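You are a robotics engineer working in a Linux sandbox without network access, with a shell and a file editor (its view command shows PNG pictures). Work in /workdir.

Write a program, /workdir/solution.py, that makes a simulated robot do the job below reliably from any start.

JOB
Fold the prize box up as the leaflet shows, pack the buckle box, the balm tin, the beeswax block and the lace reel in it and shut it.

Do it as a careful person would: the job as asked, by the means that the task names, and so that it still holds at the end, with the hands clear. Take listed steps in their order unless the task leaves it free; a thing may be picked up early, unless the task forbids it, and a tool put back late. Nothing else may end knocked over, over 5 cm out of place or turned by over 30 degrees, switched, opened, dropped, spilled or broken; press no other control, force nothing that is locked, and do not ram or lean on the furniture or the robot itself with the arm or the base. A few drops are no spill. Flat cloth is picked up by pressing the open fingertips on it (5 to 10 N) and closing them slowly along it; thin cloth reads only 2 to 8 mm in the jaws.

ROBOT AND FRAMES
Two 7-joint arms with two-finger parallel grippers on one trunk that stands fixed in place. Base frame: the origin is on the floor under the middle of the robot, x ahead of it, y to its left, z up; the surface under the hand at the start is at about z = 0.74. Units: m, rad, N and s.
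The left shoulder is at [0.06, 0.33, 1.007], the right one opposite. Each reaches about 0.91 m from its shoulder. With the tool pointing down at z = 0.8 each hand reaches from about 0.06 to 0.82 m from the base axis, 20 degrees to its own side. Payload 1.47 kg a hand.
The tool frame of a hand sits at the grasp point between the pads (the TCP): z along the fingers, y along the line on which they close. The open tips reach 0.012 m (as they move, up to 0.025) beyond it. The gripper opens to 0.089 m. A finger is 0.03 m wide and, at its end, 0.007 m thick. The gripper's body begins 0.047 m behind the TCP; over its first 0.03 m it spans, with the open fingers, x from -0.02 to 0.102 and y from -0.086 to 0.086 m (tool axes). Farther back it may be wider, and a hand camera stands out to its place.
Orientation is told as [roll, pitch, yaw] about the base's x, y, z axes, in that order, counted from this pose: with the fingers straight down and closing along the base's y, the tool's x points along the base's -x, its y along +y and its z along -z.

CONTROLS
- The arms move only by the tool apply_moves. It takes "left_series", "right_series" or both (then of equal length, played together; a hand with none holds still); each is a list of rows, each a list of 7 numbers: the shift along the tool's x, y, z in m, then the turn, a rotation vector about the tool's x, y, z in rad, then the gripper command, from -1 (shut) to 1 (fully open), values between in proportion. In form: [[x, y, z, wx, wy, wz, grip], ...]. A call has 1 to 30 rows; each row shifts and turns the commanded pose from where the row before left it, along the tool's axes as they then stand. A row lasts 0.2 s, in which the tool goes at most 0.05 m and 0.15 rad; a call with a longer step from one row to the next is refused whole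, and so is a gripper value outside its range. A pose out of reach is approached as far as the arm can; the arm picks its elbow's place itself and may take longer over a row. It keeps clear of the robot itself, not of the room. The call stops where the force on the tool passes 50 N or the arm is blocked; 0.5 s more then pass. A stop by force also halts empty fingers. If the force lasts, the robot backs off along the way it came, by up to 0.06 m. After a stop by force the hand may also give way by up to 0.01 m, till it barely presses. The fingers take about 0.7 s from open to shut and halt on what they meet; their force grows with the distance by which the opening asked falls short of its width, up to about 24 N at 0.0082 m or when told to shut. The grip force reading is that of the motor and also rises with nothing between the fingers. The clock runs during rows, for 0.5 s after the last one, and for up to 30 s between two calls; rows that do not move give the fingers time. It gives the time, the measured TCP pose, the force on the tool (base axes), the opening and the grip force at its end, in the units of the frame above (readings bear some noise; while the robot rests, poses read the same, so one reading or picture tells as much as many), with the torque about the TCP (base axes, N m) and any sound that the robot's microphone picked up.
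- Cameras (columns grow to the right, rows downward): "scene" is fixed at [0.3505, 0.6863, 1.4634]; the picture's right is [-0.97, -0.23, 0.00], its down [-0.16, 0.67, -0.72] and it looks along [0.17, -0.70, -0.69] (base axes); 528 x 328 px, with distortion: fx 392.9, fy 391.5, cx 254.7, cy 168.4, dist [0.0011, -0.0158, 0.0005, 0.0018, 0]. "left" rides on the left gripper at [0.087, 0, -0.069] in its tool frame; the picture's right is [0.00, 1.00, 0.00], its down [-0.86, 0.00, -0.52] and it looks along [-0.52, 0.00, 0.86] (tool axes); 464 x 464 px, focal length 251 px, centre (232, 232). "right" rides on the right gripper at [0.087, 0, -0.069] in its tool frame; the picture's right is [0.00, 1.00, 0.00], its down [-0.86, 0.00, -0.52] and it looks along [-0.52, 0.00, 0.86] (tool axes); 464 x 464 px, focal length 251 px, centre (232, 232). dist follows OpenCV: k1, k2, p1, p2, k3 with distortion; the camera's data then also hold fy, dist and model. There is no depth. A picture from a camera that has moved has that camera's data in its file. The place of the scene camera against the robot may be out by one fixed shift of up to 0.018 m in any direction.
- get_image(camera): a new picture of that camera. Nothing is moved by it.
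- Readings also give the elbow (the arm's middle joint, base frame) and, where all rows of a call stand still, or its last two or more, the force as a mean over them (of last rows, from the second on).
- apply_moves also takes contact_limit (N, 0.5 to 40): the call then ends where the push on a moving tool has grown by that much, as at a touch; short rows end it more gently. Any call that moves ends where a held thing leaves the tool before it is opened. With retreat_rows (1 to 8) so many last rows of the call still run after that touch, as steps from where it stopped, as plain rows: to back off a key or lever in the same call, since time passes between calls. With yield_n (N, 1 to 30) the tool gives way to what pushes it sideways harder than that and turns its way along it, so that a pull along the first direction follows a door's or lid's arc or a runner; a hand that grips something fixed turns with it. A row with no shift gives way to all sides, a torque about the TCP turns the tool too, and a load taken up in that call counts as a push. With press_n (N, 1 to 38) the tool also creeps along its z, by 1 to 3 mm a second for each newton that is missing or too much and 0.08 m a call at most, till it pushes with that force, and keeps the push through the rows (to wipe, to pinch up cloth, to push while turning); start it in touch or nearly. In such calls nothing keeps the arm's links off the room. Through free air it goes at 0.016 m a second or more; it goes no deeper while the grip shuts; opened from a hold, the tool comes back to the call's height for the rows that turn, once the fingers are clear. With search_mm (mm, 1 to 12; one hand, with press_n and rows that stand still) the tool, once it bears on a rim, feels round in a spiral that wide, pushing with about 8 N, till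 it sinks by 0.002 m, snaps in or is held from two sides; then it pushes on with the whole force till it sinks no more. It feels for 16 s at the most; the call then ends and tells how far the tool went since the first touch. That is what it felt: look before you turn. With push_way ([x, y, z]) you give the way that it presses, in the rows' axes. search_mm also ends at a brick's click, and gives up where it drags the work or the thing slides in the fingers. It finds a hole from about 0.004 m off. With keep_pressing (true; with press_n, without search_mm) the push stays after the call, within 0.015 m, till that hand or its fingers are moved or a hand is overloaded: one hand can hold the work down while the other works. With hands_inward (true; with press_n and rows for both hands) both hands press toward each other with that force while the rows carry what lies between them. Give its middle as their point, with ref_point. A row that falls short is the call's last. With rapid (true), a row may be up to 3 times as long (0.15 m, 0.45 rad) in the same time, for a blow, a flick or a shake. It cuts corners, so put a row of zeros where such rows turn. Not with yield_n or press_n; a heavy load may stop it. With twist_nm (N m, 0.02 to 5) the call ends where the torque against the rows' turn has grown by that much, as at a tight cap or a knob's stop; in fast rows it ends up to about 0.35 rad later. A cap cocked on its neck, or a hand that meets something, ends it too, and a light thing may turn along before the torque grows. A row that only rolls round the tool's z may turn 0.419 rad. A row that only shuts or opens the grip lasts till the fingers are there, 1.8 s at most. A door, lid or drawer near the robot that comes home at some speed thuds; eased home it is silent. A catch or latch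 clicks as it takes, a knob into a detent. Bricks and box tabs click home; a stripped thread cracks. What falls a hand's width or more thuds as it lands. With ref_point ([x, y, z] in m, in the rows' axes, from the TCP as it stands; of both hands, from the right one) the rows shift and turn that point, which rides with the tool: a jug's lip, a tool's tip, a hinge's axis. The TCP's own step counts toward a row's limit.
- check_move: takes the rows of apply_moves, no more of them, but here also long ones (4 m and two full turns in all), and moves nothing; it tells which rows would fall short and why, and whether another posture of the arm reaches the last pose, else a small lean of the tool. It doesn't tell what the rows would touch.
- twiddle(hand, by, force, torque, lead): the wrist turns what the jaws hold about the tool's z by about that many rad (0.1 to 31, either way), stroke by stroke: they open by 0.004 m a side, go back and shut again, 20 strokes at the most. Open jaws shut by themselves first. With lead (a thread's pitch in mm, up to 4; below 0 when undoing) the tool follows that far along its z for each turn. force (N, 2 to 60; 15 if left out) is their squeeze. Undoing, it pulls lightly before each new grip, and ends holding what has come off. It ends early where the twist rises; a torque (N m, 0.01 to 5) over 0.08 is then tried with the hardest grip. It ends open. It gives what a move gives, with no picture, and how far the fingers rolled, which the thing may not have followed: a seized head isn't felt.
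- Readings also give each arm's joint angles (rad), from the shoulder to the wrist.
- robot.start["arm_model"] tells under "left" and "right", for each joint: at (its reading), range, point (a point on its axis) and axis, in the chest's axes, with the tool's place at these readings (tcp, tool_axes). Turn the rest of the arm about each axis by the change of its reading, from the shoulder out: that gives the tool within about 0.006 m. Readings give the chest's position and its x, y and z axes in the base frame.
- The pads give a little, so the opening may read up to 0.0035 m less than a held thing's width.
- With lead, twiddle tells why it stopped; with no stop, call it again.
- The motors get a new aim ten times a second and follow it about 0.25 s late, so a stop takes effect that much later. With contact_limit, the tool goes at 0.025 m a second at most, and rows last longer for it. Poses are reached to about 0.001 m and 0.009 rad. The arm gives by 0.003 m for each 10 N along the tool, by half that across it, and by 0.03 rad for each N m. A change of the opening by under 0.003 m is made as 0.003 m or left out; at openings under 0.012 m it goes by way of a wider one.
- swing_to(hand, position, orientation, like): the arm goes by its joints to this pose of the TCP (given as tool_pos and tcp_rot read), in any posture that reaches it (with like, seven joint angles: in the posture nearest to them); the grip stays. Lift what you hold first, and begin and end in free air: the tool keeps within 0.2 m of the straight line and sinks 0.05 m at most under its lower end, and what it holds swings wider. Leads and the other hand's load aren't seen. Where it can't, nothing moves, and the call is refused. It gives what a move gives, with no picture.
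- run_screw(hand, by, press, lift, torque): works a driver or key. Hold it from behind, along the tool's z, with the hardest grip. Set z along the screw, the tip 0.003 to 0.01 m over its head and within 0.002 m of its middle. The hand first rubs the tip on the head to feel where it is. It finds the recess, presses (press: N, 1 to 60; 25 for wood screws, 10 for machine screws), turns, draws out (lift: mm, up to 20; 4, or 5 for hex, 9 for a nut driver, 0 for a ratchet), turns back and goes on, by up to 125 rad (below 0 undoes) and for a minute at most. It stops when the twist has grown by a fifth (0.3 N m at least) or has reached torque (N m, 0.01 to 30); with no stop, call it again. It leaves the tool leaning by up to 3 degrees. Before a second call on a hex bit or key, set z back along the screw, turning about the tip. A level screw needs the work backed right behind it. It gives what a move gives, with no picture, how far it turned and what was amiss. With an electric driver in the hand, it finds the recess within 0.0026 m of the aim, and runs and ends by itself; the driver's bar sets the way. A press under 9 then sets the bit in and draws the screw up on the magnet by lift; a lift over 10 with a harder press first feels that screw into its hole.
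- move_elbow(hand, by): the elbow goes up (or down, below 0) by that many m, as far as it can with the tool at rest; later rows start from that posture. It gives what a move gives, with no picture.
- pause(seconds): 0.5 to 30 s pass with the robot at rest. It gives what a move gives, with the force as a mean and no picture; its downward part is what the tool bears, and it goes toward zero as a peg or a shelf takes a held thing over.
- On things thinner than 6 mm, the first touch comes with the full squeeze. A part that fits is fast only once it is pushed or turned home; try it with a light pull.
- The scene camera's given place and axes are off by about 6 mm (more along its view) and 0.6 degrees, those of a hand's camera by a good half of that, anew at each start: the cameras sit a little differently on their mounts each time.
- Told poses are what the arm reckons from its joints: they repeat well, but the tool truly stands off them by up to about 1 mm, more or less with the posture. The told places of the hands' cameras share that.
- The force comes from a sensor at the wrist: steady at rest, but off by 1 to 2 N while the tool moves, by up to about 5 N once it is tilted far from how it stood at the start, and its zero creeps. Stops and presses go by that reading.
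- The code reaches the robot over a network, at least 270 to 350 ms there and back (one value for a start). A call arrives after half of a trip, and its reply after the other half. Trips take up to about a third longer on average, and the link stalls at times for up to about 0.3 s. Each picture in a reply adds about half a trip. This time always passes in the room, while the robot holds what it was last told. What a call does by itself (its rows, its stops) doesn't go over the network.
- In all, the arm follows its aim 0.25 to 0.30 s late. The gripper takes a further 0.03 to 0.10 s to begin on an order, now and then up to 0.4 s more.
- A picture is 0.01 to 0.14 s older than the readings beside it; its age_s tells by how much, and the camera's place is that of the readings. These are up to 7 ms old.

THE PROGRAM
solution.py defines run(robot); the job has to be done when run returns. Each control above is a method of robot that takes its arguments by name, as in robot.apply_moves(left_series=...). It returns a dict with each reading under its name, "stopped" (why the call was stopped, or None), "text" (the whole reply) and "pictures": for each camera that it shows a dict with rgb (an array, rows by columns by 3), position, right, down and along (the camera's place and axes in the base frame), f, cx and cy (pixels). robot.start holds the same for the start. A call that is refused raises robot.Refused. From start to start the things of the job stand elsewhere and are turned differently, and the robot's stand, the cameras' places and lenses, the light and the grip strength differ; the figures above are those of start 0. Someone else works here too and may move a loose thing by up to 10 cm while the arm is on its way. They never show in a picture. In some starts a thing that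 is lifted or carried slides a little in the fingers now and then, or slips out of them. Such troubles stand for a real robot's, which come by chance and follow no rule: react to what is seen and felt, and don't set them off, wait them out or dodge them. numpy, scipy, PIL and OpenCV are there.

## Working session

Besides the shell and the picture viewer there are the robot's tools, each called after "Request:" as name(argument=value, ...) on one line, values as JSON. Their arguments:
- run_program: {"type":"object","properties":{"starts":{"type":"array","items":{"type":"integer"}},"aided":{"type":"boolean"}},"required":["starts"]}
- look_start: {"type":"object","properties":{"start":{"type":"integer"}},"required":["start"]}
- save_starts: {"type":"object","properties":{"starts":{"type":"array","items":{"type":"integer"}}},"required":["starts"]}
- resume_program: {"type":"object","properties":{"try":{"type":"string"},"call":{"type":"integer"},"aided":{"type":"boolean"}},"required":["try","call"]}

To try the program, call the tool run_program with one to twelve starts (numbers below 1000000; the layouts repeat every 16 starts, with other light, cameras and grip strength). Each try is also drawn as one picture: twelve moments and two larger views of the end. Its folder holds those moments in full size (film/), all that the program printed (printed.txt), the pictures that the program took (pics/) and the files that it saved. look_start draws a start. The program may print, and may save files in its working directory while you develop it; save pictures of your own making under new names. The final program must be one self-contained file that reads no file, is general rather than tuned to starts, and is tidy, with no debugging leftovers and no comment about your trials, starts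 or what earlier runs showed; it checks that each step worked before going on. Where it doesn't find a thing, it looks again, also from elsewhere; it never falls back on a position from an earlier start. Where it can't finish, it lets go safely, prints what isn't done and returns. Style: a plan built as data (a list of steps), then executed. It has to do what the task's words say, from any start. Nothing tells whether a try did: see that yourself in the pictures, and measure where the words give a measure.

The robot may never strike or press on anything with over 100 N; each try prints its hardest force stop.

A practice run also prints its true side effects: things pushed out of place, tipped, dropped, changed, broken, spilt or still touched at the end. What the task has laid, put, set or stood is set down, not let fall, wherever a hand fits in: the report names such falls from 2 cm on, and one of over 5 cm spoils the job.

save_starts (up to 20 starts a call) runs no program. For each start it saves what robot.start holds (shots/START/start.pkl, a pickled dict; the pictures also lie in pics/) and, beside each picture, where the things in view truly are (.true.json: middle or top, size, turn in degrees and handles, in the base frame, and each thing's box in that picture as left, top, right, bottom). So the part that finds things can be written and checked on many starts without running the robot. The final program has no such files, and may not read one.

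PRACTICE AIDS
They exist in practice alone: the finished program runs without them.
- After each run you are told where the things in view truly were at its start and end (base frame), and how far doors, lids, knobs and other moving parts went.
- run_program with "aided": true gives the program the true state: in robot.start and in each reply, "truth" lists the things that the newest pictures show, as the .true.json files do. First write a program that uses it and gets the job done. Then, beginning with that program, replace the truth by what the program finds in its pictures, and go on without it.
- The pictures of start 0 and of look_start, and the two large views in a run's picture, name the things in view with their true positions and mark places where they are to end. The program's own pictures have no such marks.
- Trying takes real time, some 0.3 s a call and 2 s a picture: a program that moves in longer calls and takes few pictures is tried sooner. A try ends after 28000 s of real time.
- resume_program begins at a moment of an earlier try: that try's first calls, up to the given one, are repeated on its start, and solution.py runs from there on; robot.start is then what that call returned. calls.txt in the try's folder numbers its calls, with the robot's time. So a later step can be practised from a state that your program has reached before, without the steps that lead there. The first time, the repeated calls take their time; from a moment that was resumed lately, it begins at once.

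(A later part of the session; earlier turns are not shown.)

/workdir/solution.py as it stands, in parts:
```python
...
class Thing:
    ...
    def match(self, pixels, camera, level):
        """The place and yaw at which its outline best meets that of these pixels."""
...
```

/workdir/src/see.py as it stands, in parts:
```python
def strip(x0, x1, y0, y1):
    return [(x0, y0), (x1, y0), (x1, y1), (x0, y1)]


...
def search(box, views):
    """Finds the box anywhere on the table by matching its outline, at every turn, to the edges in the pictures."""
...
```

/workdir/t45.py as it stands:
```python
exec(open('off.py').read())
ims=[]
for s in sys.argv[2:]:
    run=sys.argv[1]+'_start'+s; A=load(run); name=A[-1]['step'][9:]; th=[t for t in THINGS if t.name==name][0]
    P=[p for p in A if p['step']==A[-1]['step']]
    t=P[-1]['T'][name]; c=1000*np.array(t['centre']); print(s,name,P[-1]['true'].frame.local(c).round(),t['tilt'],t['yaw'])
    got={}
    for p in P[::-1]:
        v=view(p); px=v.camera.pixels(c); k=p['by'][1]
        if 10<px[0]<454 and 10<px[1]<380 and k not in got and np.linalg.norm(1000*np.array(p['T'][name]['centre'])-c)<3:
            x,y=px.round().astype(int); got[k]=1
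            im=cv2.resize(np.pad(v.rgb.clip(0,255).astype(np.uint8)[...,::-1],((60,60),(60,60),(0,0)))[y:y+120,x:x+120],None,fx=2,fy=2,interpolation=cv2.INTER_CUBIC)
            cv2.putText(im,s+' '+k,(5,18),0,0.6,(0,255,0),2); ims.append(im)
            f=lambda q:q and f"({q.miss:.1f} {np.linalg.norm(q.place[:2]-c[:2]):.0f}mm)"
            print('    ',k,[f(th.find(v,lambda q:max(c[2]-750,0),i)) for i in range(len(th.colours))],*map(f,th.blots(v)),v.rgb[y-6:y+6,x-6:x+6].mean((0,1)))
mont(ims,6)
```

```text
truly, at the start (base frame, m): prize box middle [0.367, -0.328, 0.741], turned -153.0 degrees; buckle box middle [0.571, 0.062, 0.762], turned -118.0 degrees; prize box inside top [0.368, -0.33, 0.743], turned -153.0 degrees; balm tin middle [0.474, 0.115, 0.762], turned -118.0 degrees; beeswax block middle [0.427, 0.027, 0.761], turned -118.0 degrees; lace reel middle [0.524, -0.026, 0.762], turned -118.0 degrees; prize box front wall middle [0.321, -0.238, 0.741], turned to -0.0 degrees (shut 90.0, open 0.0); prize box wall top middle [0.308, -0.214, 0.741], turned to -0.0 degrees (shut 90.0, open 0.0); prize box left side middle [0.47, -0.275, 0.741], turned to 0.0 degrees (shut 90.0, open 0.0); prize box left front ear middle [0.423, -0.184, 0.741], turned to -0.0 degrees (shut 90.0, open 0.0); prize box inner wall middle [0.295, -0.189, 0.741], turned to -0.0 degrees (shut 90.0, open 0.0); small prize board middle [0.503, 0.042, 0.746], turned -118.0 degrees; prize box back wall middle [0.414, -0.418, 0.741], turned to -0.0 degrees (shut 90.0, open 0.0); prize box right side middle [0.264, -0.382, 0.741], turned to 0.0 degrees (shut 90.0, open 0.0); prize box right front ear middle [0.217, -0.291, 0.741], turned to -0.0 degrees (shut 90.0, open 0.0); prize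 box left back ear middle [0.516, -0.365, 0.741], turned to 0.0 degrees (shut 90.0, open 0.0)
truly, at the end (base frame, m): prize box middle [0.359, -0.189, 0.742], turned -114.0 degrees; buckle box middle [0.571, 0.062, 0.762], turned -118.0 degrees; prize box inside top [0.36, -0.19, 0.743], turned -114.0 degrees; lace reel middle [0.524, -0.026, 0.762], turned -118.0 degrees; small prize board middle [0.503, 0.042, 0.746], turned -118.0 degrees; prize box right lid wing middle [0.498, -0.368, 0.742], turned to 0.2 degrees (shut 90.0, open 0.0); prize box right back ear middle [0.403, -0.28, 0.766], turned to 81.7 degrees (shut 90.0, open 0.0); prize box right side middle [0.321, -0.273, 0.766], turned to 89.0 degrees (shut 90.0, open 0.0); prize box left front ear middle [0.312, -0.099, 0.767], turned to 78.2 degrees (shut 90.0, open 0.0); prize box left side middle [0.396, -0.105, 0.766], turned to 88.3 degrees (shut 90.0, open 0.0); prize box inner wall middle [0.261, -0.146, 0.78], turned to 64.9 degrees (shut 90.0, open 0.0); prize box wall top middle [0.246, -0.139, 0.761], turned to 54.7 degrees (shut 90.0, open 0.0); prize box right front ear middle [0.261, -0.215, 0.767], turned to 80.1 degrees (shut 90.0, open 0.0); prize box back wall middle [0.451, -0.231, 0.742], turned to 0.1 degrees (shut 90.0, open 0.0); prize box front wall middle [0.267, -0.149, 0.75], turned to 19.3 degrees (shut 90.0, open 0.0); prize box left back ear middle [0.454, -0.161, 0.767], turned to 85.4 degrees (shut 90.0, open 0.0)
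truly, parts that move: prize box front wall turns from 90 (shut) to 0 (open) degrees: -0 at the start, -0 to 91.3 on the way, 19.3 at the end; prize box wall top turns from 90 (shut) to 0 (open) degrees: -0 at the start, -0 to 96.2 on the way, 54.7 at the end; prize box left side turns from 90 (shut) to 0 (open) degrees: 0 at the start, 0 to 151 on the way, 88.3 at the end; prize box left front ear turns from 90 (shut) to 0 (open) degrees: -0 at the start, -46 to 139.2 on the way, 78.2 at the end; prize box inner wall turns from 90 (shut) to 0 (open) degrees: -0 at the start, -0 to 109.7 on the way, 64.9 at the end; prize box back wall turns from 90 (shut) to 0 (open) degrees: -0 at the start, -1.2 to 0.2 on the way, 0.1 at the end; prize box right side turns from 90 (shut) to 0 (open) degrees: 0 at the start, 0 to 155 on the way, 89 at the end; prize box right front ear turns from 90 (shut) to 0 (open) degrees: -0 at the start, -59.7 to 140.3 on the way, 80.1 at the end
   ! fold 102.2 stopped in row 3 (left hand): the held thing left the tool; the commanded pose is now the measured one
  look 176 t=451 [ 337. -175. -115.] s=0.71/2427 err(1.7,6.5,-0.1) RS=90/90 RFE=125/87 LFE=125/87 FW=100/52 WT=80/53 IW=90/65
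roll the front over and lock its tabs: not done yet
roll the front over and lock its tabs: the wall is not between the fingers
  look 187 t=486 [ 338. -181. -115.] s=0.98/2548 err(1.5,-2.0,-0.2) RFE=125/87 LFE=125/87 FW=100/43 WT=80/55 IW=90/65
roll the front over and lock its tabs: the wall is not between the fingers
  look 197 t=519 [ 342. -185. -116.] s=0.62/2447 err(1.1,-25.0,-0.5) RFE=125/80 LFE=125/80 FW=100/15 WT=80/55 IW=90/65
  look 203 t=538 [ 400. -198. -114.] s=0.82/1108 err(1.4,-2.9,-0.1) RFE=125/80 LFE=125/79 FW=100/13 WT=80/43 IW=90/52
  look 205 t=543 [ 400. -199. -114.] s=0.80/1313 err(1.6,-2.1,0.0) RFE=125/80 LFE=125/79 FW=100/13 WT=80/43 IW=90/52
roll the front over and lock its tabs: the wall is not between the fingers
roll the front over and lock its tabs: the inner wall does not go home
  look 247 t=684 [ 358. -186. -114.] s=0.94/2937 err(0.7,1.2,0.1) LFE=86/79 FW=72/24 IW=35/65
roll the front over and lock its tabs: the inner wall does not go home
  look 275 t=783 [ 359. -191. -114.] s=0.96/2967 err(-0.1,-1.5,0.3) LFE=86/79 FW=72/21 IW=35/65
  look 281 t=797 [ 352. -176. -114.] s=0.93/1485 err(0.5,-2.4,0.2) LFE=86/78 FW=72/15 IW=35/65
roll the front over and lock its tabs: the inner wall does not go home
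  look 307 t=888 [ 354. -182. -114.] s=0.96/2958 err(1.1,-1.8,-0.0) LFE=86/78 FW=72/21 IW=35/65
roll the front over and lock its tabs: the inner wall does not go home
Not done: roll the front over and lock its tabs; raise the back wall; lay the lid back; fold up the right wing; fold up the left wing; fold up the flap; raise the lid; pack the buckle box; pack the balm tin; pack the beeswax block; pack the lace reel; shut the lid
```

```bash
cd /workdir && awk '/^\[6\]/{p=1} p' runs/073_start125/moves.txt | cut -c1-170 | head -75
```

```text
[6] lay the lid back (call 202) q22,-8,1,126,0,62,22 q-6,-10,15,122,3,68,8
203 pinch t=521.4 L(-1,-73,18) e1 w36 R(-0,141,236) e1 box(-1,-0) 0/0 
204 pinch t=523.5 L(-1,-73,18) e1 w10 box(-1,1) 0/0 
205 lay_back t=528.8 R(0,242,3) e1 box(-1,1) 0/0 LID=-3 
206 lay_back t=537.6 box(-1,1) 0/0 
207 lay_back t=540.1 R(0,242,144) e0 box(-1,1) 0/0 LBE=84 
208 unpinch t=542.5 L(-1,-74,75) e1 w36 box(-1,-0) 0/0 WT=90 
209 go t=545.1 L(1,-310,200) e0 R(63,60,220) e0 box(-1,-0) 0/0 BW=5 
211 go t=547.7 L(0,-310,200) e0 R(-23,110,236) e1 box(-1,-0) 0/0 
  look 212 t=548 [ 453. -145. -180.] s=0.85/2510 err(1.0,0.0,-0.2) BW=3/5
[7] fold up the right wing (call 212) q19,-8,3,126,1,62,22 q-6,-10,15,122,3,68,8
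213 pinch t=552.2 L(-0,-73,18) e0 w36 R(123,335,200) e1 box(-1,-0) 0/0 
214 pinch t=554.3 L(0,-73,18) e0 w10 box(-1,-0) 0/0 IW=91 
215 slide t=559.5 L(90,-17,19) e0 w10 box(17,-18) 90/0 
216 unpinch t=561.8 L(-0,-73,75) e1 w36 box(-1,0) 0/0 
217 go t=564.8 L(-311,0,200) e1 R(64,60,219) e1 box(-1,0) 0/0 
  look 218 t=565 [ 435. -128.  -90.] s=0.85/1288 err(0.7,-1.0,0.1)
219 press t=570.1 L(-7,205,14) e1 R(110,212,23) e1 w50 box(-1,1) -0/2 
220 press t=571.6 L(-6,206,8) e7 lF(-2,-2,7) box(-1,2) -0/6 LID=-0 
221 press t=572.9 L(-6,207,8) e12 lF(-3,-5,14) box(-1,2) -0/6 
222 press t=574.1 L(-5,207,8) e18 lF(-6,-8,22) box(-1,2) -0/6 
223 press t=575.5 L(-5,208,8) e23 lF(-8,-10,28) box(-1,2) -0/6 
224 press t=576.5 L(-5,208,8) e26 lF(-8,-12,30) box(-1,2) -0/6 
225 catch t=578.6 L(-5,208,8) e27 lF(-2,-2,26) R(109,211,-1) e1 w50 box(-1,2) -0/6 
226 catch t=580.5 L(-5,208,8) e27 lF(-1,-2,26) R(99,212,0) e2 w50 rF(1,-1,3) box(-1,2) -0/6 
227 catch t=581.7 L(-5,208,8) e27 lF(-2,-2,26) R(96,213,1) e3 w50 rF(1,0,2) box(-1,2) -0/6 
228 catch t=583.0 L(-5,208,8) e27 lF(-1,-2,26) R(91,213,1) e3 w51 rF(2,-1,3) box(-1,2) -0/6 
229 catch t=584.3 L(-5,208,8) e27 lF(-2,-2,26) R(86,213,1) e3 w51 rF(2,-1,4) box(-1,2) -0/6 
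230 catch t=585.6 L(-5,208,8) e27 lF(-1,-2,26) R(81,212,1) e3 w51 rF(3,-0,4) box(-1,2) -0/6 
231 catch t=586.8 L(-5,208,8) e27 lF(-1,-2,26) R(75,213,1) e3 w51 rF(2,-0,4) box(-1,2) -0/6 
232 let_go t=591.9 L(-38,207,83) e1 R(82,212,89) e1 w50 box(-1,2) -0/0 
233 withdraw t=608.3 L(-310,0,200) e1 box(-1,2) -0/0 
234 withdraw t=623.5 R(311,-1,200) e1 w50 box(-1,2) -0/0 
235 withdraw t=624.7 L(-310,1,200) e1 box(-1,2) -0/0 
236 go t=628.6 L(-311,1,200) e1 R(64,60,219) e0 box(-1,2) -0/0 
238 go t=631.1 L(-310,1,200) e0 R(-23,110,236) e0 box(-1,2) -0/0 
  look 239 t=631 [ 435. -128.  -90.] s=0.82/2548 err(1.1,-1.7,0.2) RW=25/0
240 press t=636.5 L(-6,205,13) e0 R(109,212,23) e0 w50 box(-1,2) -0/3 
241 press t=638.0 L(-6,206,8) e7 lF(-1,-2,7) box(-1,2) -0/6 
242 press t=639.2 L(-6,207,8) e12 lF(-3,-6,15) box(-1,3) -0/6 
243 press t=640.5 L(-5,207,8) e18 lF(-6,-9,22) box(-1,3) -0/6 
244 press t=641.7 L(-5,208,8) e23 lF(-8,-12,29) box(-0,3) -0/6 
245 press t=642.8 L(-5,208,8) e25 lF(-9,-13,31) box(-0,3) -0/6 
246 catch t=644.9 L(-5,208,8) e27 lF(1,-0,25) R(109,212,-1) e1 w50 box(-0,3) -0/6 
247 catch t=646.7 L(-5,208,8) e27 lF(1,0,25) R(100,212,1) e2 w50 rF(1,-0,2) box(-0,3) -0/6 
248 catch t=648.0 L(-5,208,8) e27 lF(1,-0,25) R(96,212,1) e3 w50 rF(1,-0,3) box(-0,3) -0/6 
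249 fold t=652.8 lF(1,-0,25) R(101,212,-1) e5 w51 rF(6,0,0) box(-0,3) -0/6 
250 fold t=657.2 lF(1,-0,25) R(76,212,40) e1 w50 box(-0,3) -0/6 
251 fold t=663.9 lF(1,-0,25) R(101,212,-2) e7 w52 rF(7,-0,0) box(-0,3) -0/6 
252 fold t=667.5 lF(1,0,25) R(75,212,40) e0 w50 box(-0,3) -0/6 
253 fold t=674.2 lF(1,-0,25) R(101,212,-2) e8 w52 rF(8,-1,0) box(-0,3) -0/6 
254 fold t=677.9 lF(1,-0,25) R(75,212,40) e0 w50 box(-0,3) -0/6 
255 let_go t=682.7 L(-38,206,82) e1 R(90,211,87) e1 w50 box(-0,3) -0/0 
256 withdraw t=699.1 L(-310,1,201) e1 box(-0,3) -0/0 
257 withdraw t=714.0 R(311,-1,199) e2 w50 box(-0,3) -0/0 
258 withdraw t=715.3 L(-310,1,201) e1 box(-0,3) -0/0 
259 go t=719.2 L(-310,1,200) e1 R(64,60,219) e1 box(-0,3) -0/0 
261 go t=722.4 L(-310,1,200) e0 R(-22,110,237) e1 box(-0,3) -0/0 
  look 262 t=722 [ 436. -129.  -90.] s=0.84/2593 err(0.9,-1.7,0.1) RW=10/0
263 press t=728.0 L(-6,204,14) e1 R(109,212,24) e1 w50 box(-1,2) -0/3 
264 press t=729.6 L(-5,205,8) e6 lF(-2,-3,7) box(-1,2) -0/6 
265 press t=730.8 L(-5,206,8) e12 lF(-4,-6,15) box(-1,2) -0/6 
266 press t=732.0 L(-4,207,8) e18 lF(-5,-7,21) box(-1,2) -0/6 
267 press t=733.3 L(-4,207,8) e23 lF(-7,-12,28) box(-1,2) -0/6 
268 press t=734.4 L(-4,207,8) e26 lF(-8,-12,30) box(-1,3) -0/6 
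269 catch t=737.2 L(-4,207,8) e27 lF(-1,-3,27) R(108,212,-1) e1 w50 box(-1,3) -0/6 
270 catch t=739.0 L(-4,207,8) e27 lF(-1,-3,27) R(101,212,-1) e2 w50 rF(3,0,-0) box(-1,3) -0/6 
271 catch t=740.3 L(-4,207,8) e27 lF(-2,-3,27) R(100,212,-1) e6 w51 rF(6,-1,1) box(-1,3) -0/6 
272 fold t=745.2 lF(-2,-3,27) R(100,212,-1) e4 w51 rF(5,0,-0) box(-1,3) -0/6 RW=2 
273 fold t=748.9 lF(-2,-3,27) R(75,212,40) e1 w50 box(-1,3) -0/6 
274 fold t=755.5 lF(-2,-3,27) R(100,212,-1) e6 w51 rF(6,-0,-0) box(-1,3) -0/6 
275 fold t=759.1 lF(-2,-3,27) R(74,212,40) e1 w50 box(-1,3) -0/6 
276 fold t=765.8 lF(-2,-3,26) R(100,212,-1) e7 w51 rF(7,-1,1) box(-1,3) -0/6 
277 fold t=769.4 lF(-2,-3,27) R(74,212,41) e1 w50 box(-1,3) -0/6 
278 let_go t=774.3 L(-36,205,83) e1 R(90,213,88) e1 w50 box(-1,2) -0/0 BW=6 
```

```bash
cd /workdir && awk '/^\[4\]/{p=1} p' runs/073_start134/moves.txt | cut -c1-170 | head -62
```

```text
[4] roll the front over and lock its tabs (call 128) q77,-2,-30,119,-1,63,137 q16,-10,-6,122,-1,67,-95
129 pinch t=344.4 L(-92,0,18) e0 w36 R(146,-93,201) e1 box(-0,2) 0/0 
130 pinch t=346.5 L(-91,-0,18) e0 w3 box(-0,3) 0/0 LS=90 
131 slide t=351.2 L(-210,70,19) e1 w3 box(-138,13) -40/0 
132 unpinch t=353.6 L(-92,-1,75) e1 w36 box(0,2) 0/0 
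133 go t=356.1 L(-283,-127,200) e1 R(64,60,220) e1 box(0,2) 0/0 
  look 134 t=356 [ 352. -177. -114.] s=0.98/982 err(1.0,-1.9,0.4) LS=90/90 LFE=86/79
135 square t=363.7 L(-133,-1,22) e1 R(132,0,22) e0 box(-1,2) -0/0 
136 square t=366.2 L(-108,0,37) e0 R(107,-1,38) e1 box(-0,2) -0/0 RS=89 
137 square t=368.1 L(-124,-0,79) e1 R(124,-1,80) e1 box(-0,2) -0/0 
138 press t=375.1 L(31,38,15) e0 R(0,-158,25) e0 w56 box(-0,2) -0/0 
139 press t=376.7 L(31,40,9) e6 lF(-3,-3,10) box(-0,2) -0/0 
140 press t=377.9 L(32,41,9) e12 lF(-4,-5,18) box(1,4) -0/0 
141 press t=379.2 L(33,42,9) e18 lF(-7,-9,28) box(2,4) -0/0 
142 press t=380.3 L(33,42,9) e21 lF(-8,-10,32) box(2,5) -0/0 
143 catch t=382.3 L(33,42,9) e22 lF(0,1,26) R(-0,-158,0) e0 w56 box(2,5) -0/0 
144 catch t=384.4 L(33,42,9) e22 lF(-0,0,26) R(-0,-148,-0) e1 w56 box(2,5) -0/0 
145 catch t=385.6 L(33,42,9) e22 lF(-0,1,26) R(-1,-144,-0) e2 w57 rF(0,-5,1) box(2,5) -0/0 
146 catch t=386.8 L(33,42,9) e23 lF(1,3,25) R(-1,-144,-1) e3 w58 rF(1,-11,2) box(2,5) -0/0 
    felt -5.4 4.1
147 lift_front t=392.0 lF(1,3,25) R(-0,-84,90) e0 w56 rF(-1,-2,0) box(2,5) -0/0 RS=85 LS=84 RFE=84 LFE=84 FW=57 WT=11 IW=8 
148 lift_front t=393.9 lF(1,3,26) R(0,-53,96) e1 w51 rF(1,-1,1) box(2,5) -0/0 RFE=88 LFE=88 FW=80 WT=9 IW=6 
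149 lift_front t=396.6 lF(1,3,25) R(0,-15,78) e1 w40 rF(-0,-3,3) box(2,5) -0/0 RFE=96 LFE=95 FW=91 WT=46 IW=13 
150 lift_front t=398.4 lF(1,3,25) rF(0,-4,3) box(2,5) -0/0 
151 lift_front t=401.2 lF(1,3,25) R(1,-99,108) e1 w40 box(2,5) -0/0 RFE=83 LFE=82 FW=49 WT=23 IW=1 
152 lift_front t=402.7 lF(1,3,26) R(0,-99,107) e1 box(2,5) -0/0 
153 lock_front t=407.0 lF(1,2,26) R(33,-144,59) e1 box(2,5) -0/0 
154 lock_front t=413.9 lF(1,3,25) R(33,-19,58) e2 rF(-0,-3,5) box(2,5) -0/0 RFE=101 LFE=100 FW=91 WT=62 IW=23 
155 lock_front t=417.3 lF(-0,3,25) R(33,-28,11) e2 rF(1,-1,4) box(2,5) -0/0 RS=89 LS=89 RFE=90 LFE=90 FW=88 WT=92 IW=61 
156 lock_front t=418.6 L(33,42,9) e22 lF(-2,-2,28) R(33,-31,8) e2 rF(-0,3,2) box(2,5) -0/0 WT=95 
157 lock_front t=419.9 L(33,42,9) e22 lF(-2,-3,28) R(32,-32,8) e4 rF(3,9,5) box(2,5) -0/0 IW=63 
158 lock_front t=421.2 L(33,42,9) e22 lF(-3,-5,29) R(32,-33,8) e7 rF(4,12,9) box(2,5) -0/0 
159 lock_front t=422.5 L(33,42,9) e22 lF(-5,-8,31) R(32,-33,8) e10 rF(7,19,10) box(2,5) -0/0 
160 lock_front t=423.8 L(33,41,9) e21 lF(-6,-11,32) R(32,-34,8) e12 rF(10,23,13) box(1,4) -0/0 IW=66 
161 lock_front t=425.0 L(32,41,9) e21 lF(-7,-13,33) R(31,-37,8) e12 rF(8,22,14) box(1,4) -1/0 WT=86 IW=77 
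162 lock_front t=426.4 L(32,41,9) e21 lF(-7,-13,33) R(31,-40,8) e13 rF(9,23,14) box(1,4) -1/0 WT=80 IW=87 
163 lock_front t=427.8 L(32,41,9) e21 lF(-7,-13,33) R(31,-43,8) e13 rF(7,23,14) box(1,4) -1/0 WT=75 IW=96 
164 lock_front t=429.0 L(32,41,9) e21 lF(-7,-13,33) R(30,-48,7) e11 rF(4,19,11) box(0,4) -1/0 WT=70 IW=108 
165 lock_front t=430.5 L(32,41,9) e21 lF(-7,-13,33) R(29,-49,3) e11 rF(1,16,10) box(1,4) -1/0 
166 lock_front t=432.6 L(33,40,9) e22 lF(-2,-2,28) R(29,-49,3) e5 rF(5,10,10) box(1,4) -1/0 
167 lock_front t=437.7 L(-56,-68,60) e4 lF(-2,-3,8) rF(1,1,12) box(-1,1) -1/0 
168 lock_front t=438.9 L(-56,-67,60) e6 lF(-3,-5,12) rF(2,1,12) box(-1,1) -1/0 FW=90 IW=109 
169 lock_front t=440.1 L(-56,-67,60) e9 lF(-4,-6,18) rF(1,1,12) box(-1,1) -1/0 
170 lock_front t=441.3 L(-55,-67,60) e12 lF(-6,-9,24) rF(2,2,11) box(-1,1) -1/0 
171 lock_front t=442.4 L(-55,-67,60) e15 lF(-7,-12,30) rF(2,2,12) box(0,1) -1/0 
172 lock_front t=444.7 L(-56,-68,86) e1 R(28,-42,5) e1 box(2,-21) -1/0 RFE=87 LFE=87 FW=52 WT=53 IW=65 
173 go t=448.8 L(-285,-125,200) e1 R(63,61,219) e1 box(2,-21) -1/0 
175 go t=451.3 L(-284,-125,200) e1 R(-23,111,236) e1 box(2,-21) -1/0 
  look 176 t=451 [ 337. -175. -115.] s=0.71/2427 err(1.7,6.5,-0.1) RS=90/90 RFE=125/87 LFE=125/87 FW=100/52 WT=80/53 IW=90/65
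177 pinch t=456.7 L(7,-69,35) e19 w44 lF(3,0,23) R(279,123,200) e1 box(6,8) -1/0 FW=49 WT=68 IW=54 
178 pinch t=459.1 L(2,-70,24) e7 w33 lF(0,1,9) box(3,5) 0/1 FW=44 WT=59 IW=65 
179 let_go t=460.4 L(2,-69,24) e24 w33 box(3,5) 0/0 stopped in row 2 (left hand): touch
180 let_go t=463.6 L(2,-70,90) e1 w49 R(279,123,199) e0 box(3,5) 0/0 WT=55 
181 withdraw t=478.0 L(-281,-132,200) e1 w49 box(3,5) 0/0 
182 withdraw t=479.5 R(280,132,200) e0 box(3,5) 0/0 
183 withdraw t=480.8 L(-280,-131,200) e1 w49 box(3,5) 0/0 
184 go t=483.0 L(-280,-131,200) e0 R(63,60,220) e1 box(3,5) 0/0 
186 go t=485.7 L(-281,-131,200) e0 R(-24,110,236) e1 box(3,5) 0/0 
  look 187 t=486 [ 338. -181. -115.] s=0.98/2548 err(1.5,-2.0,-0.2) RFE=125/87 LFE=125/87 FW=100/43 WT=80/55 IW=90/65
188 pinch t=490.9 L(-0,-73,19) e1 w36 lF(1,0,1) R(275,121,200) e0 box(-0,23) -1/1 RFE=81 LFE=80 FW=2 WT=66 IW=79 
189 pinch t=493.6 L(1,-74,24) e6 w18 lF(-2,-3,13) box(0,29) -1/1 WT=57 
190 let_go t=496.9 L(1,-73,90) e0 w34 R(275,121,200) e0 box(1,31) 0/0 FW=15 WT=55 IW=65 
```

```bash
cd /workdir && awk '/^\[4\]/{p=1} p' runs/073_start134/moves.txt | cut -c1-170 | awk '$1>=219 && $1<=276 || /look 2[4-7]/' | grep -v " press \| withdraw \| go "
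```

```text
219 unpinch t=590.1 L(-92,-0,75) e0 w36 box(0,2) 0/0 
222 square t=600.8 L(-133,0,21) e0 R(133,-0,21) e0 box(-2,2) -0/0 
223 square t=603.3 L(-107,-0,37) e1 R(108,-0,37) e0 box(0,3) -0/0 
224 square t=605.2 L(-124,-0,80) e1 R(124,-0,80) e1 box(0,3) -0/0 
230 lock_front t=621.5 lF(-6,-8,31) R(48,-116,125) e1 box(4,7) -0/0 
231 lock_front t=624.6 lF(-5,-7,30) R(33,-138,37) e1 box(3,8) -0/0 
232 lock_front t=631.5 lF(-4,-6,30) R(33,-29,21) e1 box(4,8) -0/0 LS=88 FW=24 WT=55 IW=65 
233 lock_front t=633.1 lF(-4,-6,29) R(33,-36,11) e1 box(4,8) -0/0 
234 lock_front t=634.4 L(35,44,9) e22 lF(-2,-2,28) R(33,-39,8) e0 box(4,8) -0/0 
235 lock_front t=635.6 L(35,44,9) e22 lF(-1,-1,27) R(33,-42,6) e0 box(4,8) -0/0 
236 lock_front t=636.9 L(35,44,9) e22 lF(-2,-2,28) R(33,-45,5) e1 box(4,8) -0/0 
237 lock_front t=638.2 L(35,44,9) e22 lF(-1,-1,27) R(33,-48,6) e1 box(4,8) -0/0 
238 lock_front t=639.5 L(35,44,9) e22 lF(-1,-2,28) R(33,-51,6) e1 box(4,8) -0/0 
239 lock_front t=640.8 L(35,44,9) e22 lF(-1,-1,27) R(33,-54,7) e1 box(4,8) -0/0 
240 let_go t=645.5 L(8,69,81) e1 R(33,-51,90) e0 box(4,8) -0/0 
  look 247 t=684 [ 358. -186. -114.] s=0.94/2937 err(0.7,1.2,0.1) LFE=86/79 FW=72/24 IW=35/65
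248 square t=693.4 L(-133,0,21) e1 R(133,-0,22) e0 box(-1,-1) -0/0 
249 square t=696.0 L(-109,0,37) e1 lF(-2,0,0) R(108,0,38) e0 rF(2,-0,1) box(0,-1) -0/0 LFE=79 FW=18 
250 square t=698.0 L(-124,0,79) e1 R(124,-1,79) e1 box(0,-1) -0/0 
256 lock_front t=715.1 lF(-6,-8,30) R(48,-114,125) e1 box(3,4) -0/0 
257 lock_front t=718.1 lF(-5,-6,29) R(33,-138,37) e1 box(4,4) -0/0 
258 lock_front t=725.1 lF(-4,-5,29) R(33,-29,21) e1 box(4,4) -0/0 FW=21 
259 lock_front t=726.6 lF(-3,-4,28) R(33,-35,11) e0 box(4,4) -0/0 
260 lock_front t=727.9 L(35,45,9) e23 lF(-2,-2,27) R(32,-38,8) e1 box(4,4) -0/0 
261 lock_front t=729.4 L(35,45,9) e23 lF(-1,0,27) R(33,-41,6) e0 box(4,4) -0/0 
262 lock_front t=730.7 L(35,45,9) e23 lF(-2,-2,27) R(33,-44,6) e0 box(4,4) -0/0 
263 lock_front t=732.1 L(35,45,9) e23 lF(-1,-1,27) R(33,-47,5) e1 box(4,4) -0/0 
264 lock_front t=733.5 L(35,45,9) e23 lF(-1,-1,27) R(33,-50,7) e0 box(4,4) -0/0 
265 lock_front t=734.9 L(35,45,9) e23 lF(-0,0,27) R(33,-53,7) e1 box(4,4) -0/0 
266 lock_front t=736.2 L(35,45,9) e23 lF(-1,-1,27) R(33,-56,7) e1 box(4,4) -0/0 
267 let_go t=741.7 L(8,69,81) e1 R(33,-54,90) e1 box(4,4) -0/0 
270 unwind t=776.0 R(283,126,199) e0 box(4,4) -0/0 
  look 275 t=783 [ 359. -191. -114.] s=0.96/2967 err(-0.1,-1.5,0.3) LFE=86/79 FW=72/21 IW=35/65
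276 pinch t=788.6 L(-92,1,18) e1 w36 R(275,90,201) e1 box(0,2) -0/0 
```

```bash
cd /workdir && cat > t55.py <<'EOF'
import re,glob,collections,numpy as np
# z force at the first catch move, and how the lock loop ended
Z=collections.defaultdict(list)
for d in sorted(glob.glob('runs/06[5-9]_*')+glob.glob('runs/07*')):
    try: L=open(d+'/moves.txt').read().split('\n')
    except: continue
    step=''; first=True
    for i,l in enumerate(L):
        if l.startswith('['): step=l[:4].strip()
        if ' catch ' in l and ' catch ' not in L[i-1]:
            h='l' if step in('[0]','[8]') else 'r'
            m=re.search(h+r'F\((-?\d+),(-?\d+),(-?\d+)\)',l); Z[step].append(int(m[3]) if m else 0)
for k,v in Z.items(): print(k,len(v),sorted(collections.Counter(v).items()))
for d in sorted(glob.glob('runs/07[0-3]*')):
    L=[l for l in open(d+'/moves.txt').read().split('\n')]
    K=[l for l in L if ' lock_front ' in l or (l.startswith('    felt') and ' lift_front ' in L[L.index(l)+1])]
    if not K: continue
    sh=[float(l.split()[1]) for l in K if 'felt' in l]; K=[l for l in K if 'felt' not in l]
    c=[i for i,l in enumerate(K) if 'click' in l]
    if not c: print(d,'no click'); continue
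    f=lambda l:(lambda m,r,b:f"y{m[2]} z{m[3]} e{m[4]} F{r[2] if r else 0} b{b[2]}" if m else '-')(re.search(r'R\((-?\d+),(-?\d+),(-?\d+)\) e(\d+)',l),re.search(r'rF\((-?\d+),(-?\d+),(-?\d+)\)',l),re.search(r'box\((-?\d+),(-?\d+)\)',l))+('!' if 'limit' in l else '')
    print(d[5:],sh[:1],c[0],' | '.join(f(l) for l in K[c[0]-2:c[0]+1]))
EOF
python t55.py
```

```text
[0] 75 [(2, 8), (3, 35), (4, 22), (5, 9), (7, 1)]
[1] 71 [(0, 2), (2, 6), (3, 15), (4, 32), (5, 13), (6, 1), (7, 2)]
[4] 72 [(0, 72)]
[7] 76 [(0, 11), (1, 1), (2, 22), (3, 27), (4, 15)]
[8] 68 [(0, 4), (1, 3), (2, 33), (3, 21), (4, 6), (6, 1)]
[9] 68 [(2, 5), (3, 19), (4, 25), (5, 12), (6, 1), (7, 3), (8, 1), (9, 2)]
070_start73 [-4.1] 15 y-41 z9 e28 F27 b4 | y-45 z9 e27 F27 b4 | y-52 z5 e21 F23 b2
070_start84 [-1.6] 17 y-53 z7 e22 F28 b2 | y-53 z7 e21 F29 b2 | y-53 z2 e5 F7 b1
070_start85 [-2.2] 14 y-42 z8 e24 F28 b2 | y-45 z8 e23 F28 b2 | y-53 z5 e17 F22 b1
070_start86 [-1.8] 13 y-45 z8 e19 F28 b1 | y-55 z4 e11 F17 b0 | y-54 z3 e12 F16 b0
070_start87 [-1.4] 15 y-47 z8 e23 F25 b0 | y-54 z6 e18 F22 b0 | y-54 z6 e18 F22 b-1
070_start88 [-2.5] 15 y-46 z9 e23 F25 b2 | y-51 z8 e21 F22 b2 | y-53 z6 e18 F20 b1
070_start89 [-5.1] 17 y-52 z6 e20 F24 b3 | y-52 z5 e19 F24 b2 | y-52 z2 e5 F5 b2
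070_start90 [-5.2] 13 y-43 z8 e16 F25 b5 | y-49 z7 e13 F20 b5 | y-50 z3 e12 F17 b4
070_start91 [-2.1] 14 y-43 z9 e25 F31 b2 | y-54 z4 e16 F25 b1 | y-54 z3 e14 F20 b1
070_start92 [-0.9] 14 y-54 z7 e11 F20 b0 | y-55 z2 e11 F-1 b-3 | y-50 z3 e10 F0 b-5
070_start94 [-1.2] 15 y-47 z9 e24 F23 b2 | y-52 z8 e22 F22 b2 | y-55 z6 e20 F25 b-0
070_start95 [-1.6] 14 y-41 z9 e27 F29 b3 | y-44 z9 e27 F30 b2 | y-54 z4 e19 F21 b1
071_start101 [-2.1] 14 y-45 z8 e19 F25 b2 | y-50 z7 e16 F21 b2 | y-52 z5 e14 F17 b2
071_start102 [-3.2] 13 y-44 z8 e19 F27 b1 | y-47 z8 e19 F27 b1 | y-54 z5 e13 F19 b-0
071_start103 [-3.2] 15 y-52 z7 e15 F18 b1 | y-53 z4 e13 F16 b1 | y-53 z3 e6 F4 b1
071_start104 [-3.1] 17 y-53 z7 e20 F22 b0 | y-54 z7 e20 F23 b0 | y-54 z3 e5 F4 b0
071_start105 [-1.8] 16 y-46 z9 e29 F29 b1 | y-50 z9 e27 F27 b1 | y-56 z8 e23 F0 b-5
071_start106 [-2.0] 13 y-47 z8 e17 F26 b1 | y-54 z4 e11 F18 b1 | y-54 z3 e12 F19 b1
071_start107 [-1.7] 13 y-45 z8 e19 F26 b2 | y-52 z6 e14 F20 b1 | y-54 z3 e12 F15 b1
071_start108 [-1.3] 15 y-56 z3 e14 F0 b-4! | y-55 z2 e5 F-5 b-4 | y-56 z3 e5 F4 b-4
071_start109 [-2.1] 15 y-47 z8 e21 F24 b1 | y-55 z6 e15 F19 b-1 | y-55 z5 e16 F19 b-1
071_start110 [-2.3] 16 y-47 z9 e26 F26 b2 | y-55 z7 e21 F22 b-0 | y-55 z6 e19 F25 b-0
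071_start86 [-3.7] 13 y-45 z8 e16 F26 b2 | y-51 z6 e13 F21 b2 | y-53 z3 e11 F16 b1
072_start100 [-3.2] 15 y-42 z9 e28 F28 b3 | y-45 z9 e28 F27 b3 | y-56 z4 e18 F0 b-4!
072_start111 [-1.6] 17 y-54 z3 e17 F26 b0 | y-54 z3 e6 F8 b0 | -
072_start112 [-1.5] 16 y-56 z6 e15 F0 b-5! | y-55 z3 e6 F-5 b-5 | y-55 z3 e5 F2 b-5
072_start113 [-4.0] 15 y-49 z8 e17 F21 b3 | y-52 z7 e16 F21 b1 | y-53 z5 e16 F18 b1
072_start114 [-3.8] 14 y-46 z8 e18 F24 b3 | y-52 z6 e14 F0 b-1! | y-51 z2 e5 F-4 b-1
072_start115 [-1.2] 14 y-48 z8 e18 F22 b1 | y-54 z7 e15 F17 b0 | y-54 z4 e15 F18 b0
072_start117 [-1.3] 14 y-44 z8 e22 F27 b2 | y-48 z8 e21 F24 b2 | y-53 z5 e18 F23 b2
072_start118 [-4.6] 13 y-48 z6 e12 F17 b4 | y-51 z5 e11 F20 b4 | y-51 z3 e12 F18 b3
072_start119 [-1.7] 14 y-42 z9 e25 F26 b2 | y-45 z8 e25 F26 b2 | y-54 z5 e17 F20 b0
072_start120 [-3.8] 16 y-47 z9 e24 F25 b3 | y-52 z5 e20 F25 b1 | y-53 z5 e19 F26 b1
072_start121 [-3.1] 15 y-45 z9 e24 F25 b3 | y-50 z8 e21 F22 b3 | y-54 z5 e16 F0 b-3!
072_start122 [-2.1] 13 y-47 z8 e16 F25 b1 | y-54 z6 e11 F19 b1 | y-53 z3 e12 F17 b1
073_start115 [-1.7] 14 y-47 z8 e19 F22 b1 | y-52 z8 e16 F19 b1 | y-54 z4 e14 F17 b-0
073_start123 [-1.9] 14 y-51 z6 e14 F19 b2 | y-53 z5 e14 F25 b2 | y-53 z3 e15 F21 b2
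073_start124 [-0.5] 14 y-45 z9 e24 F31 b-1 | y-51 z7 e21 F25 b-1 | y-59 z5 e15 F0 b-5
073_start125 [-4.2] 16 y-51 z6 e17 F23 b2 | y-52 z6 e18 F23 b2 | y-52 z2 e5 F7 b2
073_start126 [-3.7] 15 y-46 z9 e21 F23 b3 | y-52 z7 e18 F22 b2 | y-53 z7 e18 F20 b2
073_start127 [-1.6] 16 y-46 z9 e30 F32 b2 | y-56 z3 e20 F1 b-6! | y-56 z3 e6 F-4 b-6
073_start128 [-1.2] 15 y-48 z8 e22 F25 b1 | y-54 z5 e18 F0 b-4! | y-53 z3 e6 F-3 b-3
073_start129 [-4.2] 15 y-44 z9 e23 F24 b4 | y-49 z8 e21 F22 b4 | y-52 z6 e20 F27 b3
073_start130 [-4.4] 14 y-41 z8 e22 F27 b3 | y-52 z4 e14 F19 b2 | y-52 z4 e14 F17 b2
073_start132 [-2.5] 18 y-56 z3 e22 F0 b-6! | y-55 z3 e6 F-4 b-6 | y-55 z3 e5 F2 b-6
073_start133 [-2.6] 14 y-42 z9 e25 F28 b3 | y-45 z9 e24 F28 b3 | y-53 z4 e17 F22 b1
runs/073_start134 no click
```

```bash
cd /workdir && f(){ awk -v a="^\\\\[$2\\\\]" -v b="^\\\\[$3\\\\]" '$0~a{p=1} $0~b{p=0} p' runs/073_start$1/moves.txt | grep -v " withdraw \| go \| unwind " | cut -c1-130 | head -$4; }; f 126 11 12 30; f 123 13 14 30; f 127 13 15 34
```

```text
[11] pack the buckle box (call 324) q6,-5,11,123,1,62,17 q14,-1,-0,113,0,69,13
    true buckle box [-134. -286.   22.] tilt 0 yaw -133
327 pick t=819.0 L(-132,-285,79) e2 w88 box(-1,1) -0/0 
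    felt 0.6 12.0 318.0 0.0 66.0 88.0
329 pick t=822.0 L(-133,-286,41) e1 w88 box(-1,1) -0/0 
330 pick t=824.3 L(-133,-286,11) e1 w88 box(-1,1) -0/0 
    felt 0.4 1.5 -0.1 0.0
332 pick t=826.9 L(-133,-286,12) e1 w65 lF(1,0,2) box(-1,1) -0/0 
333 pack t=831.6 L(-35,-26,80) e0 w81 box(-1,1) -0/0 
334 let_go t=833.4 L(-35,-26,91) e1 w81 R(12,310,200) e0 box(-1,1) -0/0 
  look 339 t=855 [ 490. -111. -180.] s=0.98/1085 err(0.5,-1.3,0.2)
    true buckle box [-46. -11.  13.] tilt 180 yaw -6
342 pick t=863.0 L(-44,-10,80) e1 w89 box(-1,1) -0/0 
    felt 1.0 3.0 353.0 0.0 46.0 70.0
344 pick t=866.5 L(-44,-10,35) e0 w71 box(-1,1) -0/0 
345 pick t=868.5 L(-44,-10,5) e0 w71 box(-1,1) -0/0 
    felt 99.0
347 pick t=871.2 L(-44,-11,6) e0 w45 box(-1,1) -0/0 
348 pack t=873.2 L(-35,-23,36) e0 w45 box(-1,1) -0/0 
349 pack t=876.1 L(-35,-23,6) e8 w45 box(-1,1) -0/0 stopped in row 10 (left hand): touch
350 pack t=878.8 L(-35,-24,90) e1 w53 box(-1,1) -0/0 
  look 352 t=882 [ 490. -111. -180.] s=0.98/1039 err(0.6,-0.8,0.2)
[13] pack the beeswax block (call 371) q40,-21,-12,137,-5,63,118 q-6,-57,30,156,23,66,10
    true beeswax block [  -7. -353.   21.] tilt 0 yaw 35
374 pick t=961.6 L(-7,-354,80) e1 w88 lF(1,1,1) box(2,1) 0/0 
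    felt 0.9 12.0 304.0 0.0 60.0 84.0
376 pick t=965.0 L(-7,-354,42) e0 w84 box(2,1) 0/0 
377 pick t=967.0 L(-7,-355,11) e1 w84 box(2,1) 0/0 
    felt 0.7 2.7 -0.4 0.0
379 pick t=969.6 L(-7,-355,12) e1 w60 lF(1,0,2) box(2,1) 0/0 
380 pack t=974.7 L(38,30,80) e1 w76 box(2,1) 0/0 
381 let_go t=976.6 L(37,31,90) e1 w76 R(-13,310,200) e0 box(2,1) 0/0 
  look 387 t=1002 [ 386. -145. -182.] s=1.00/1161 err(-1.6,-1.1,-0.4)
    true beeswax block [33. -1. 12.] tilt 0 yaw 172
390 pick t=1009.8 L(32,-3,80) e0 w88 box(2,1) 0/0 
    felt 0.8 3.0 351.0 0.0 36.0 60.0
392 pick t=1012.9 L(32,-3,36) e1 w60 box(2,1) 0/0 
393 pick t=1015.0 L(32,-3,6) e0 w60 box(2,1) 0/0 
    felt 1.1 -0.2 0.9 0.0
395 pick t=1017.6 L(32,-2,7) e1 w36 box(2,1) 0/0 
396 pack t=1019.6 L(38,30,37) e1 w36 box(2,1) 0/0 
397 pack t=1022.5 L(38,30,7) e8 w36 box(2,1) 0/0 stopped in row 10 (left hand): touch
398 pack t=1025.2 L(38,30,89) e1 w43 box(2,1) 0/0 
  look 400 t=1028 [ 386. -145. -182.] s=1.00/1126 err(-2.0,-1.2,-0.5)
[13] pack the beeswax block (call 346) q30,-35,-12,148,-8,66,112 q39,-43,10,153,-3,61,48
    true beeswax block [-131. -375.   21.] tilt 0 yaw 37
350 pick t=905.4 L(-131,-376,80) e1 w88 box(0,1) 1/0 
    felt 1.7 12.0 306.0 0.0 60.0 84.0
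352 pick t=909.0 L(-130,-376,43) e1 w84 box(0,1) 1/0 
353 pick t=911.4 L(-130,-376,12) e0 w84 box(0,1) 1/0 
    felt 0.9 3.0 -0.2 0.0
355 pick t=914.0 L(-131,-376,12) e0 w60 box(0,1) 1/0 
356 pack t=919.1 L(39,29,80) e2 w76 box(0,1) 1/0 
357 let_go t=921.0 L(40,29,90) e1 w76 R(-3,310,200) e0 box(0,1) 1/0 
  look 362 t=945 [ 350.  -62. -181.] s=0.97/1069 err(0.3,-1.6,-0.6)
    true beeswax block [35. 20. 12.] tilt 0 yaw 176
366 pick t=955.0 L(36,20,79) e2 w88 box(-0,2) 1/0 
    felt 1.6 3.0 445.0 0.0 60.0 76.0
368 pick t=961.1 L(35,18,32) e1 w76 box(-0,2) 1/0 
369 pick t=963.2 L(35,19,3) e1 w76 box(-0,2) 1/0 
    felt 1.1 3.6 -0.0 0.0
371 pick t=965.9 L(34,19,3) e1 w60 box(-0,2) 1/0 
372 pack t=968.2 L(38,29,32) e1 w60 box(-0,2) 1/0 
373 pack t=971.1 L(37,30,3) e8 w60 box(-0,2) 1/0 stopped in row 10 (left hand): touch
374 pack t=973.9 L(38,29,91) e1 w67 box(-0,2) 1/0 
  look 376 t=977 [ 350.  -63. -181.] s=0.98/1035 err(0.1,-1.5,-0.6)
[14] pack the lace reel (call 376) q54,-41,-33,147,-22,70,125 q39,-43,10,153,-3,61,48
    true lace reel [-195. -304.   36.] tilt 90 yaw -1
402 let_go t=1024.0 L(-230,-273,320) e0 R(-231,197,320) e0 box(-0,1) 0/0 
  look 408 t=1055 [ 350.  -63. -181.] s=0.98/1065 err(-0.0,-1.5,-0.6)
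    true lace reel [-195. -304.   36.] tilt 90 yaw -1
437 let_go t=1108.1 L(-228,-365,320) e0 R(-231,105,320) e0 box(-1,1) 0/0 
  look 443 t=1142 [ 350.  -62. -181.] s=0.97/1080 err(0.1,-1.6,-0.6)
    true lace reel [-195. -304.   36.] tilt 90 yaw -1
473 let_go t=1195.3 L(-231,-203,320) e0 R(-230,267,320) e0 box(-1,1) -0/0 
  look 478 t=1224 [ 350.  -63. -181.] s=0.99/1058 err(0.1,-1.4,-0.6)
    true lace reel [-195. -304.   36.] tilt 90 yaw -1
507 let_go t=1275.7 L(-229,-274,320) e0 R(-231,196,320) e0 box(-0,1) 0/0 
```

```bash
cd /workdir && python t45.py 073 127 128 124
```

```text
127 lace reel [-198. -303.   36.] 90 178.0
     survey [None] (51.7 0mm) (51.3 1mm) [124.   71.5  40. ]
     seek [None] (51.0 4mm) (50.8 4mm) [127.1  81.   49.3]
128 buckle box [ -88. -179.   23.] 90 160.0
     seek [None] (51.0 2mm) (50.9 2mm) [ 87.9 114.9 166.8]
     over_box [None] (51.6 13mm) (51.5 12mm) [52.9 66.4 92.2]
124 beeswax block [36. 32. 12.] 0 178.0
     pick ['(1.3 3mm)'] (50.6 20mm) (50.6 20mm) [251.8 248.6 151.7]
     seek [None] [251.9 250.7 177.9]
     over_box ['(3.4 3mm)'] (50.7 11mm) (50.7 11mm) [245.6 222.7 131.6]
```

View /workdir/v/m.png

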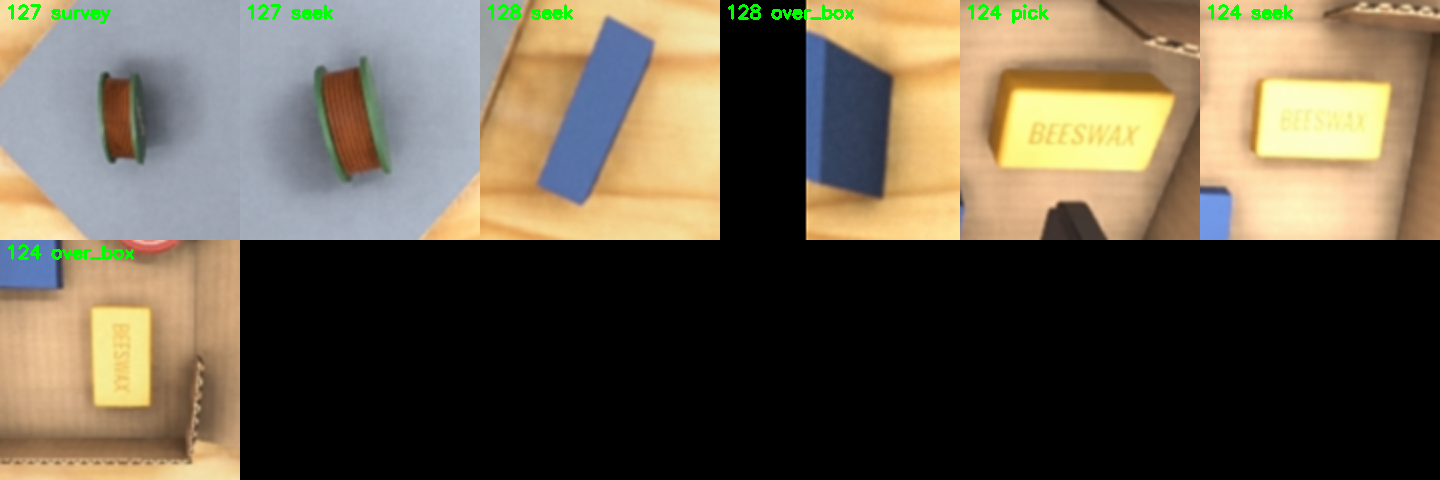

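```bash
cd /workdir && cat > t56.py <<'EOF'
import re,glob,numpy as np
spots={'buckle box':(-35,-26),'balm tin':(-42,32),'beeswax block':(38,30),'lace reel':(44,-25)}
for d in sorted(glob.glob('runs/0[4-7]*')):
    try: L=open(d+'/moves.txt').read().split('\n')
    except: continue
    forced='DROPS=' in open(d+'/solution.py').read()[-30:]
    for i,l in enumerate(L):
        real=' pack ' in l and 'left the tool' in l
        test=d.startswith('runs/073') and ' pack ' in l and ' let_go ' in L[i+1] and not real
        if real or test:
            t=[m for m in L[i:] if m.startswith('    true')]
            if not t: print(d[5:],'real' if real else 'test','?',l[:60]); continue
            name=re.match(r'    true (\D+) \[',t[0])[1]; p=np.array(re.search(r'\[(.*)\]',t[0])[1].split(),float)
            print(d[5:],'REAL' if real else 'test',name,re.search(r'L\(.*?\)',l)[0],p,t[0].split('] ')[1][:8],'from spot %.0f'%np.linalg.norm(p[:2]-spots[name]))
EOF
python t56.py
```

```text
056_start25 real ? 401 pack t=1021.5 L(-42,32,62) e28 w43 box(4,-2) 0/0 stopped
059_start24 real ? 327 pack t=815.1 L(-78,-71,80) e118 w42 box(0,0) -0/0 stoppe
065_start1004 real ? 299 pack t=750.7 L(-163,-209,80) e228 w56 box(-1,1) -0/0 sto
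065_start1004 real ? 341 pack t=845.1 L(-63,-88,80) e163 w50 box(-0,0) -0/0 stopp
065_start1025 real ? 309 pack t=780.2 L(-39,-66,80) e107 w42 box(1,4) 0/0 stopped
065_start50 real ? 318 pack t=800.0 L(-57,-18,81) e70 w42 box(-1,2) 0/0 stopped
071_start104 REAL balm tin L(-43,31,35) [-41.  31.  13.] tilt 180 from spot 1
072_start113 REAL buckle box L(-43,-54,80) [ -70. -135.   10.] tilt 0 y from spot 114
072_start115 REAL beeswax block L(-71,-260,81) [-101. -342.   21.] tilt 0 y from spot 397
073_start115 test buckle box L(-86,-95,80) [-157. -182.   18.] tilt 20  from spot 198
073_start115 test balm tin L(-42,31,78) [-30.  -7.  33.] tilt 180 from spot 41
073_start115 test beeswax block L(22,-12,80) [ -20. -130.    9.] tilt 0 y from spot 170
073_start115 test lace reel L(22,-60,80) [ -38. -160.   10.] tilt 0 y from spot 158
073_start123 test buckle box L(-50,-57,80) [ -86. -113.   23.] tilt 90  from spot 101
073_start123 test balm tin L(-80,-323,80) [ -85. -411.   22.] tilt 0 y from spot 445
073_start123 test beeswax block L(38,30,80) [33. -1. 12.] tilt 0 y from spot 31
073_start123 test lace reel L(6,-105,80) [  10. -155.   10.] tilt 0 y from spot 134
073_start124 test buckle box L(-35,-26,80) [-94. -98.  23.] tilt 90  from spot 93
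073_start124 test balm tin L(-94,-36,80) [-167. -129.   10.] tilt 0 y from spot 204
073_start124 test beeswax block L(38,30,79) [-11. -32.  32.] tilt 0 y from spot 79
073_start126 test buckle box L(-35,-26,80) [-46. -11.  13.] tilt 180 from spot 19
073_start126 test balm tin L(-139,-106,80) [-211. -211.   22.] tilt 0 y from spot 296
073_start126 test beeswax block L(39,31,80) [-26. -32.  32.] tilt 0 y from spot 89
073_start126 test lace reel L(-9,-99,79) [ -98. -198.   10.] tilt 0 y from spot 224
073_start127 test buckle box L(-62,-61,81) [ -96. -108.   10.] tilt 0 y from spot 102
073_start127 test balm tin L(-150,-265,80) [-189. -358.   22.] tilt 0 y from spot 417
073_start127 test beeswax block L(39,29,80) [35. 20. 12.] tilt 0 y from spot 10
073_start128 test buckle box L(-35,-45,80) [ -56. -114.   23.] tilt 90  from spot 90
073_start129 test buckle box L(-34,-25,80) [ -61. -104.   10.] tilt 0 y from spot 82
073_start129 test balm tin L(-41,-63,80) [ -40. -196.   22.] tilt 0 y from spot 228
073_start129 test beeswax block L(27,-1,80) [ -26. -110.   18.] tilt 90  from spot 154
073_start129 test lace reel L(-10,-89,80) [ -85. -163.   10.] tilt 0 y from spot 189
073_start130 test buckle box L(-33,-87,81) [ -38. -148.   10.] tilt 0 y from spot 122
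073_start130 test balm tin L(-42,32,79) [-82. -87.  26.] tilt 90  from spot 126
073_start130 REAL beeswax block L(-76,-193,80) [ -96. -237.   21.] tilt 0 y from spot 299
073_start130 test lace reel L(43,-24,79) [  -5. -147.   10.] tilt 0 y from spot 131
073_start132 test buckle box L(-45,-70,80) [ -65. -181.   10.] tilt 0 y from spot 158
073_start132 test balm tin L(-44,-59,80) [ -47. -193.   10.] tilt 0 y from spot 225
073_start132 test beeswax block L(-3,-44,81) [ -65. -155.    9.] tilt 0 y from spot 212
073_start132 test lace reel L(44,-24,79) [   2. -146.   10.] tilt 180 from spot 128
073_start133 test buckle box L(-149,-167,81) [-171. -204.   19.] tilt 13  from spot 224
073_start133 test balm tin L(-73,-56,80) [-106. -173.   10.] tilt 0 y from spot 215
073_start133 test beeswax block L(20,-13,79) [-39. -96.  18.] tilt 90  from spot 148
073_start133 test lace reel L(-17,-83,80) [ -93. -153.   10.] tilt 0 y from spot 187
```

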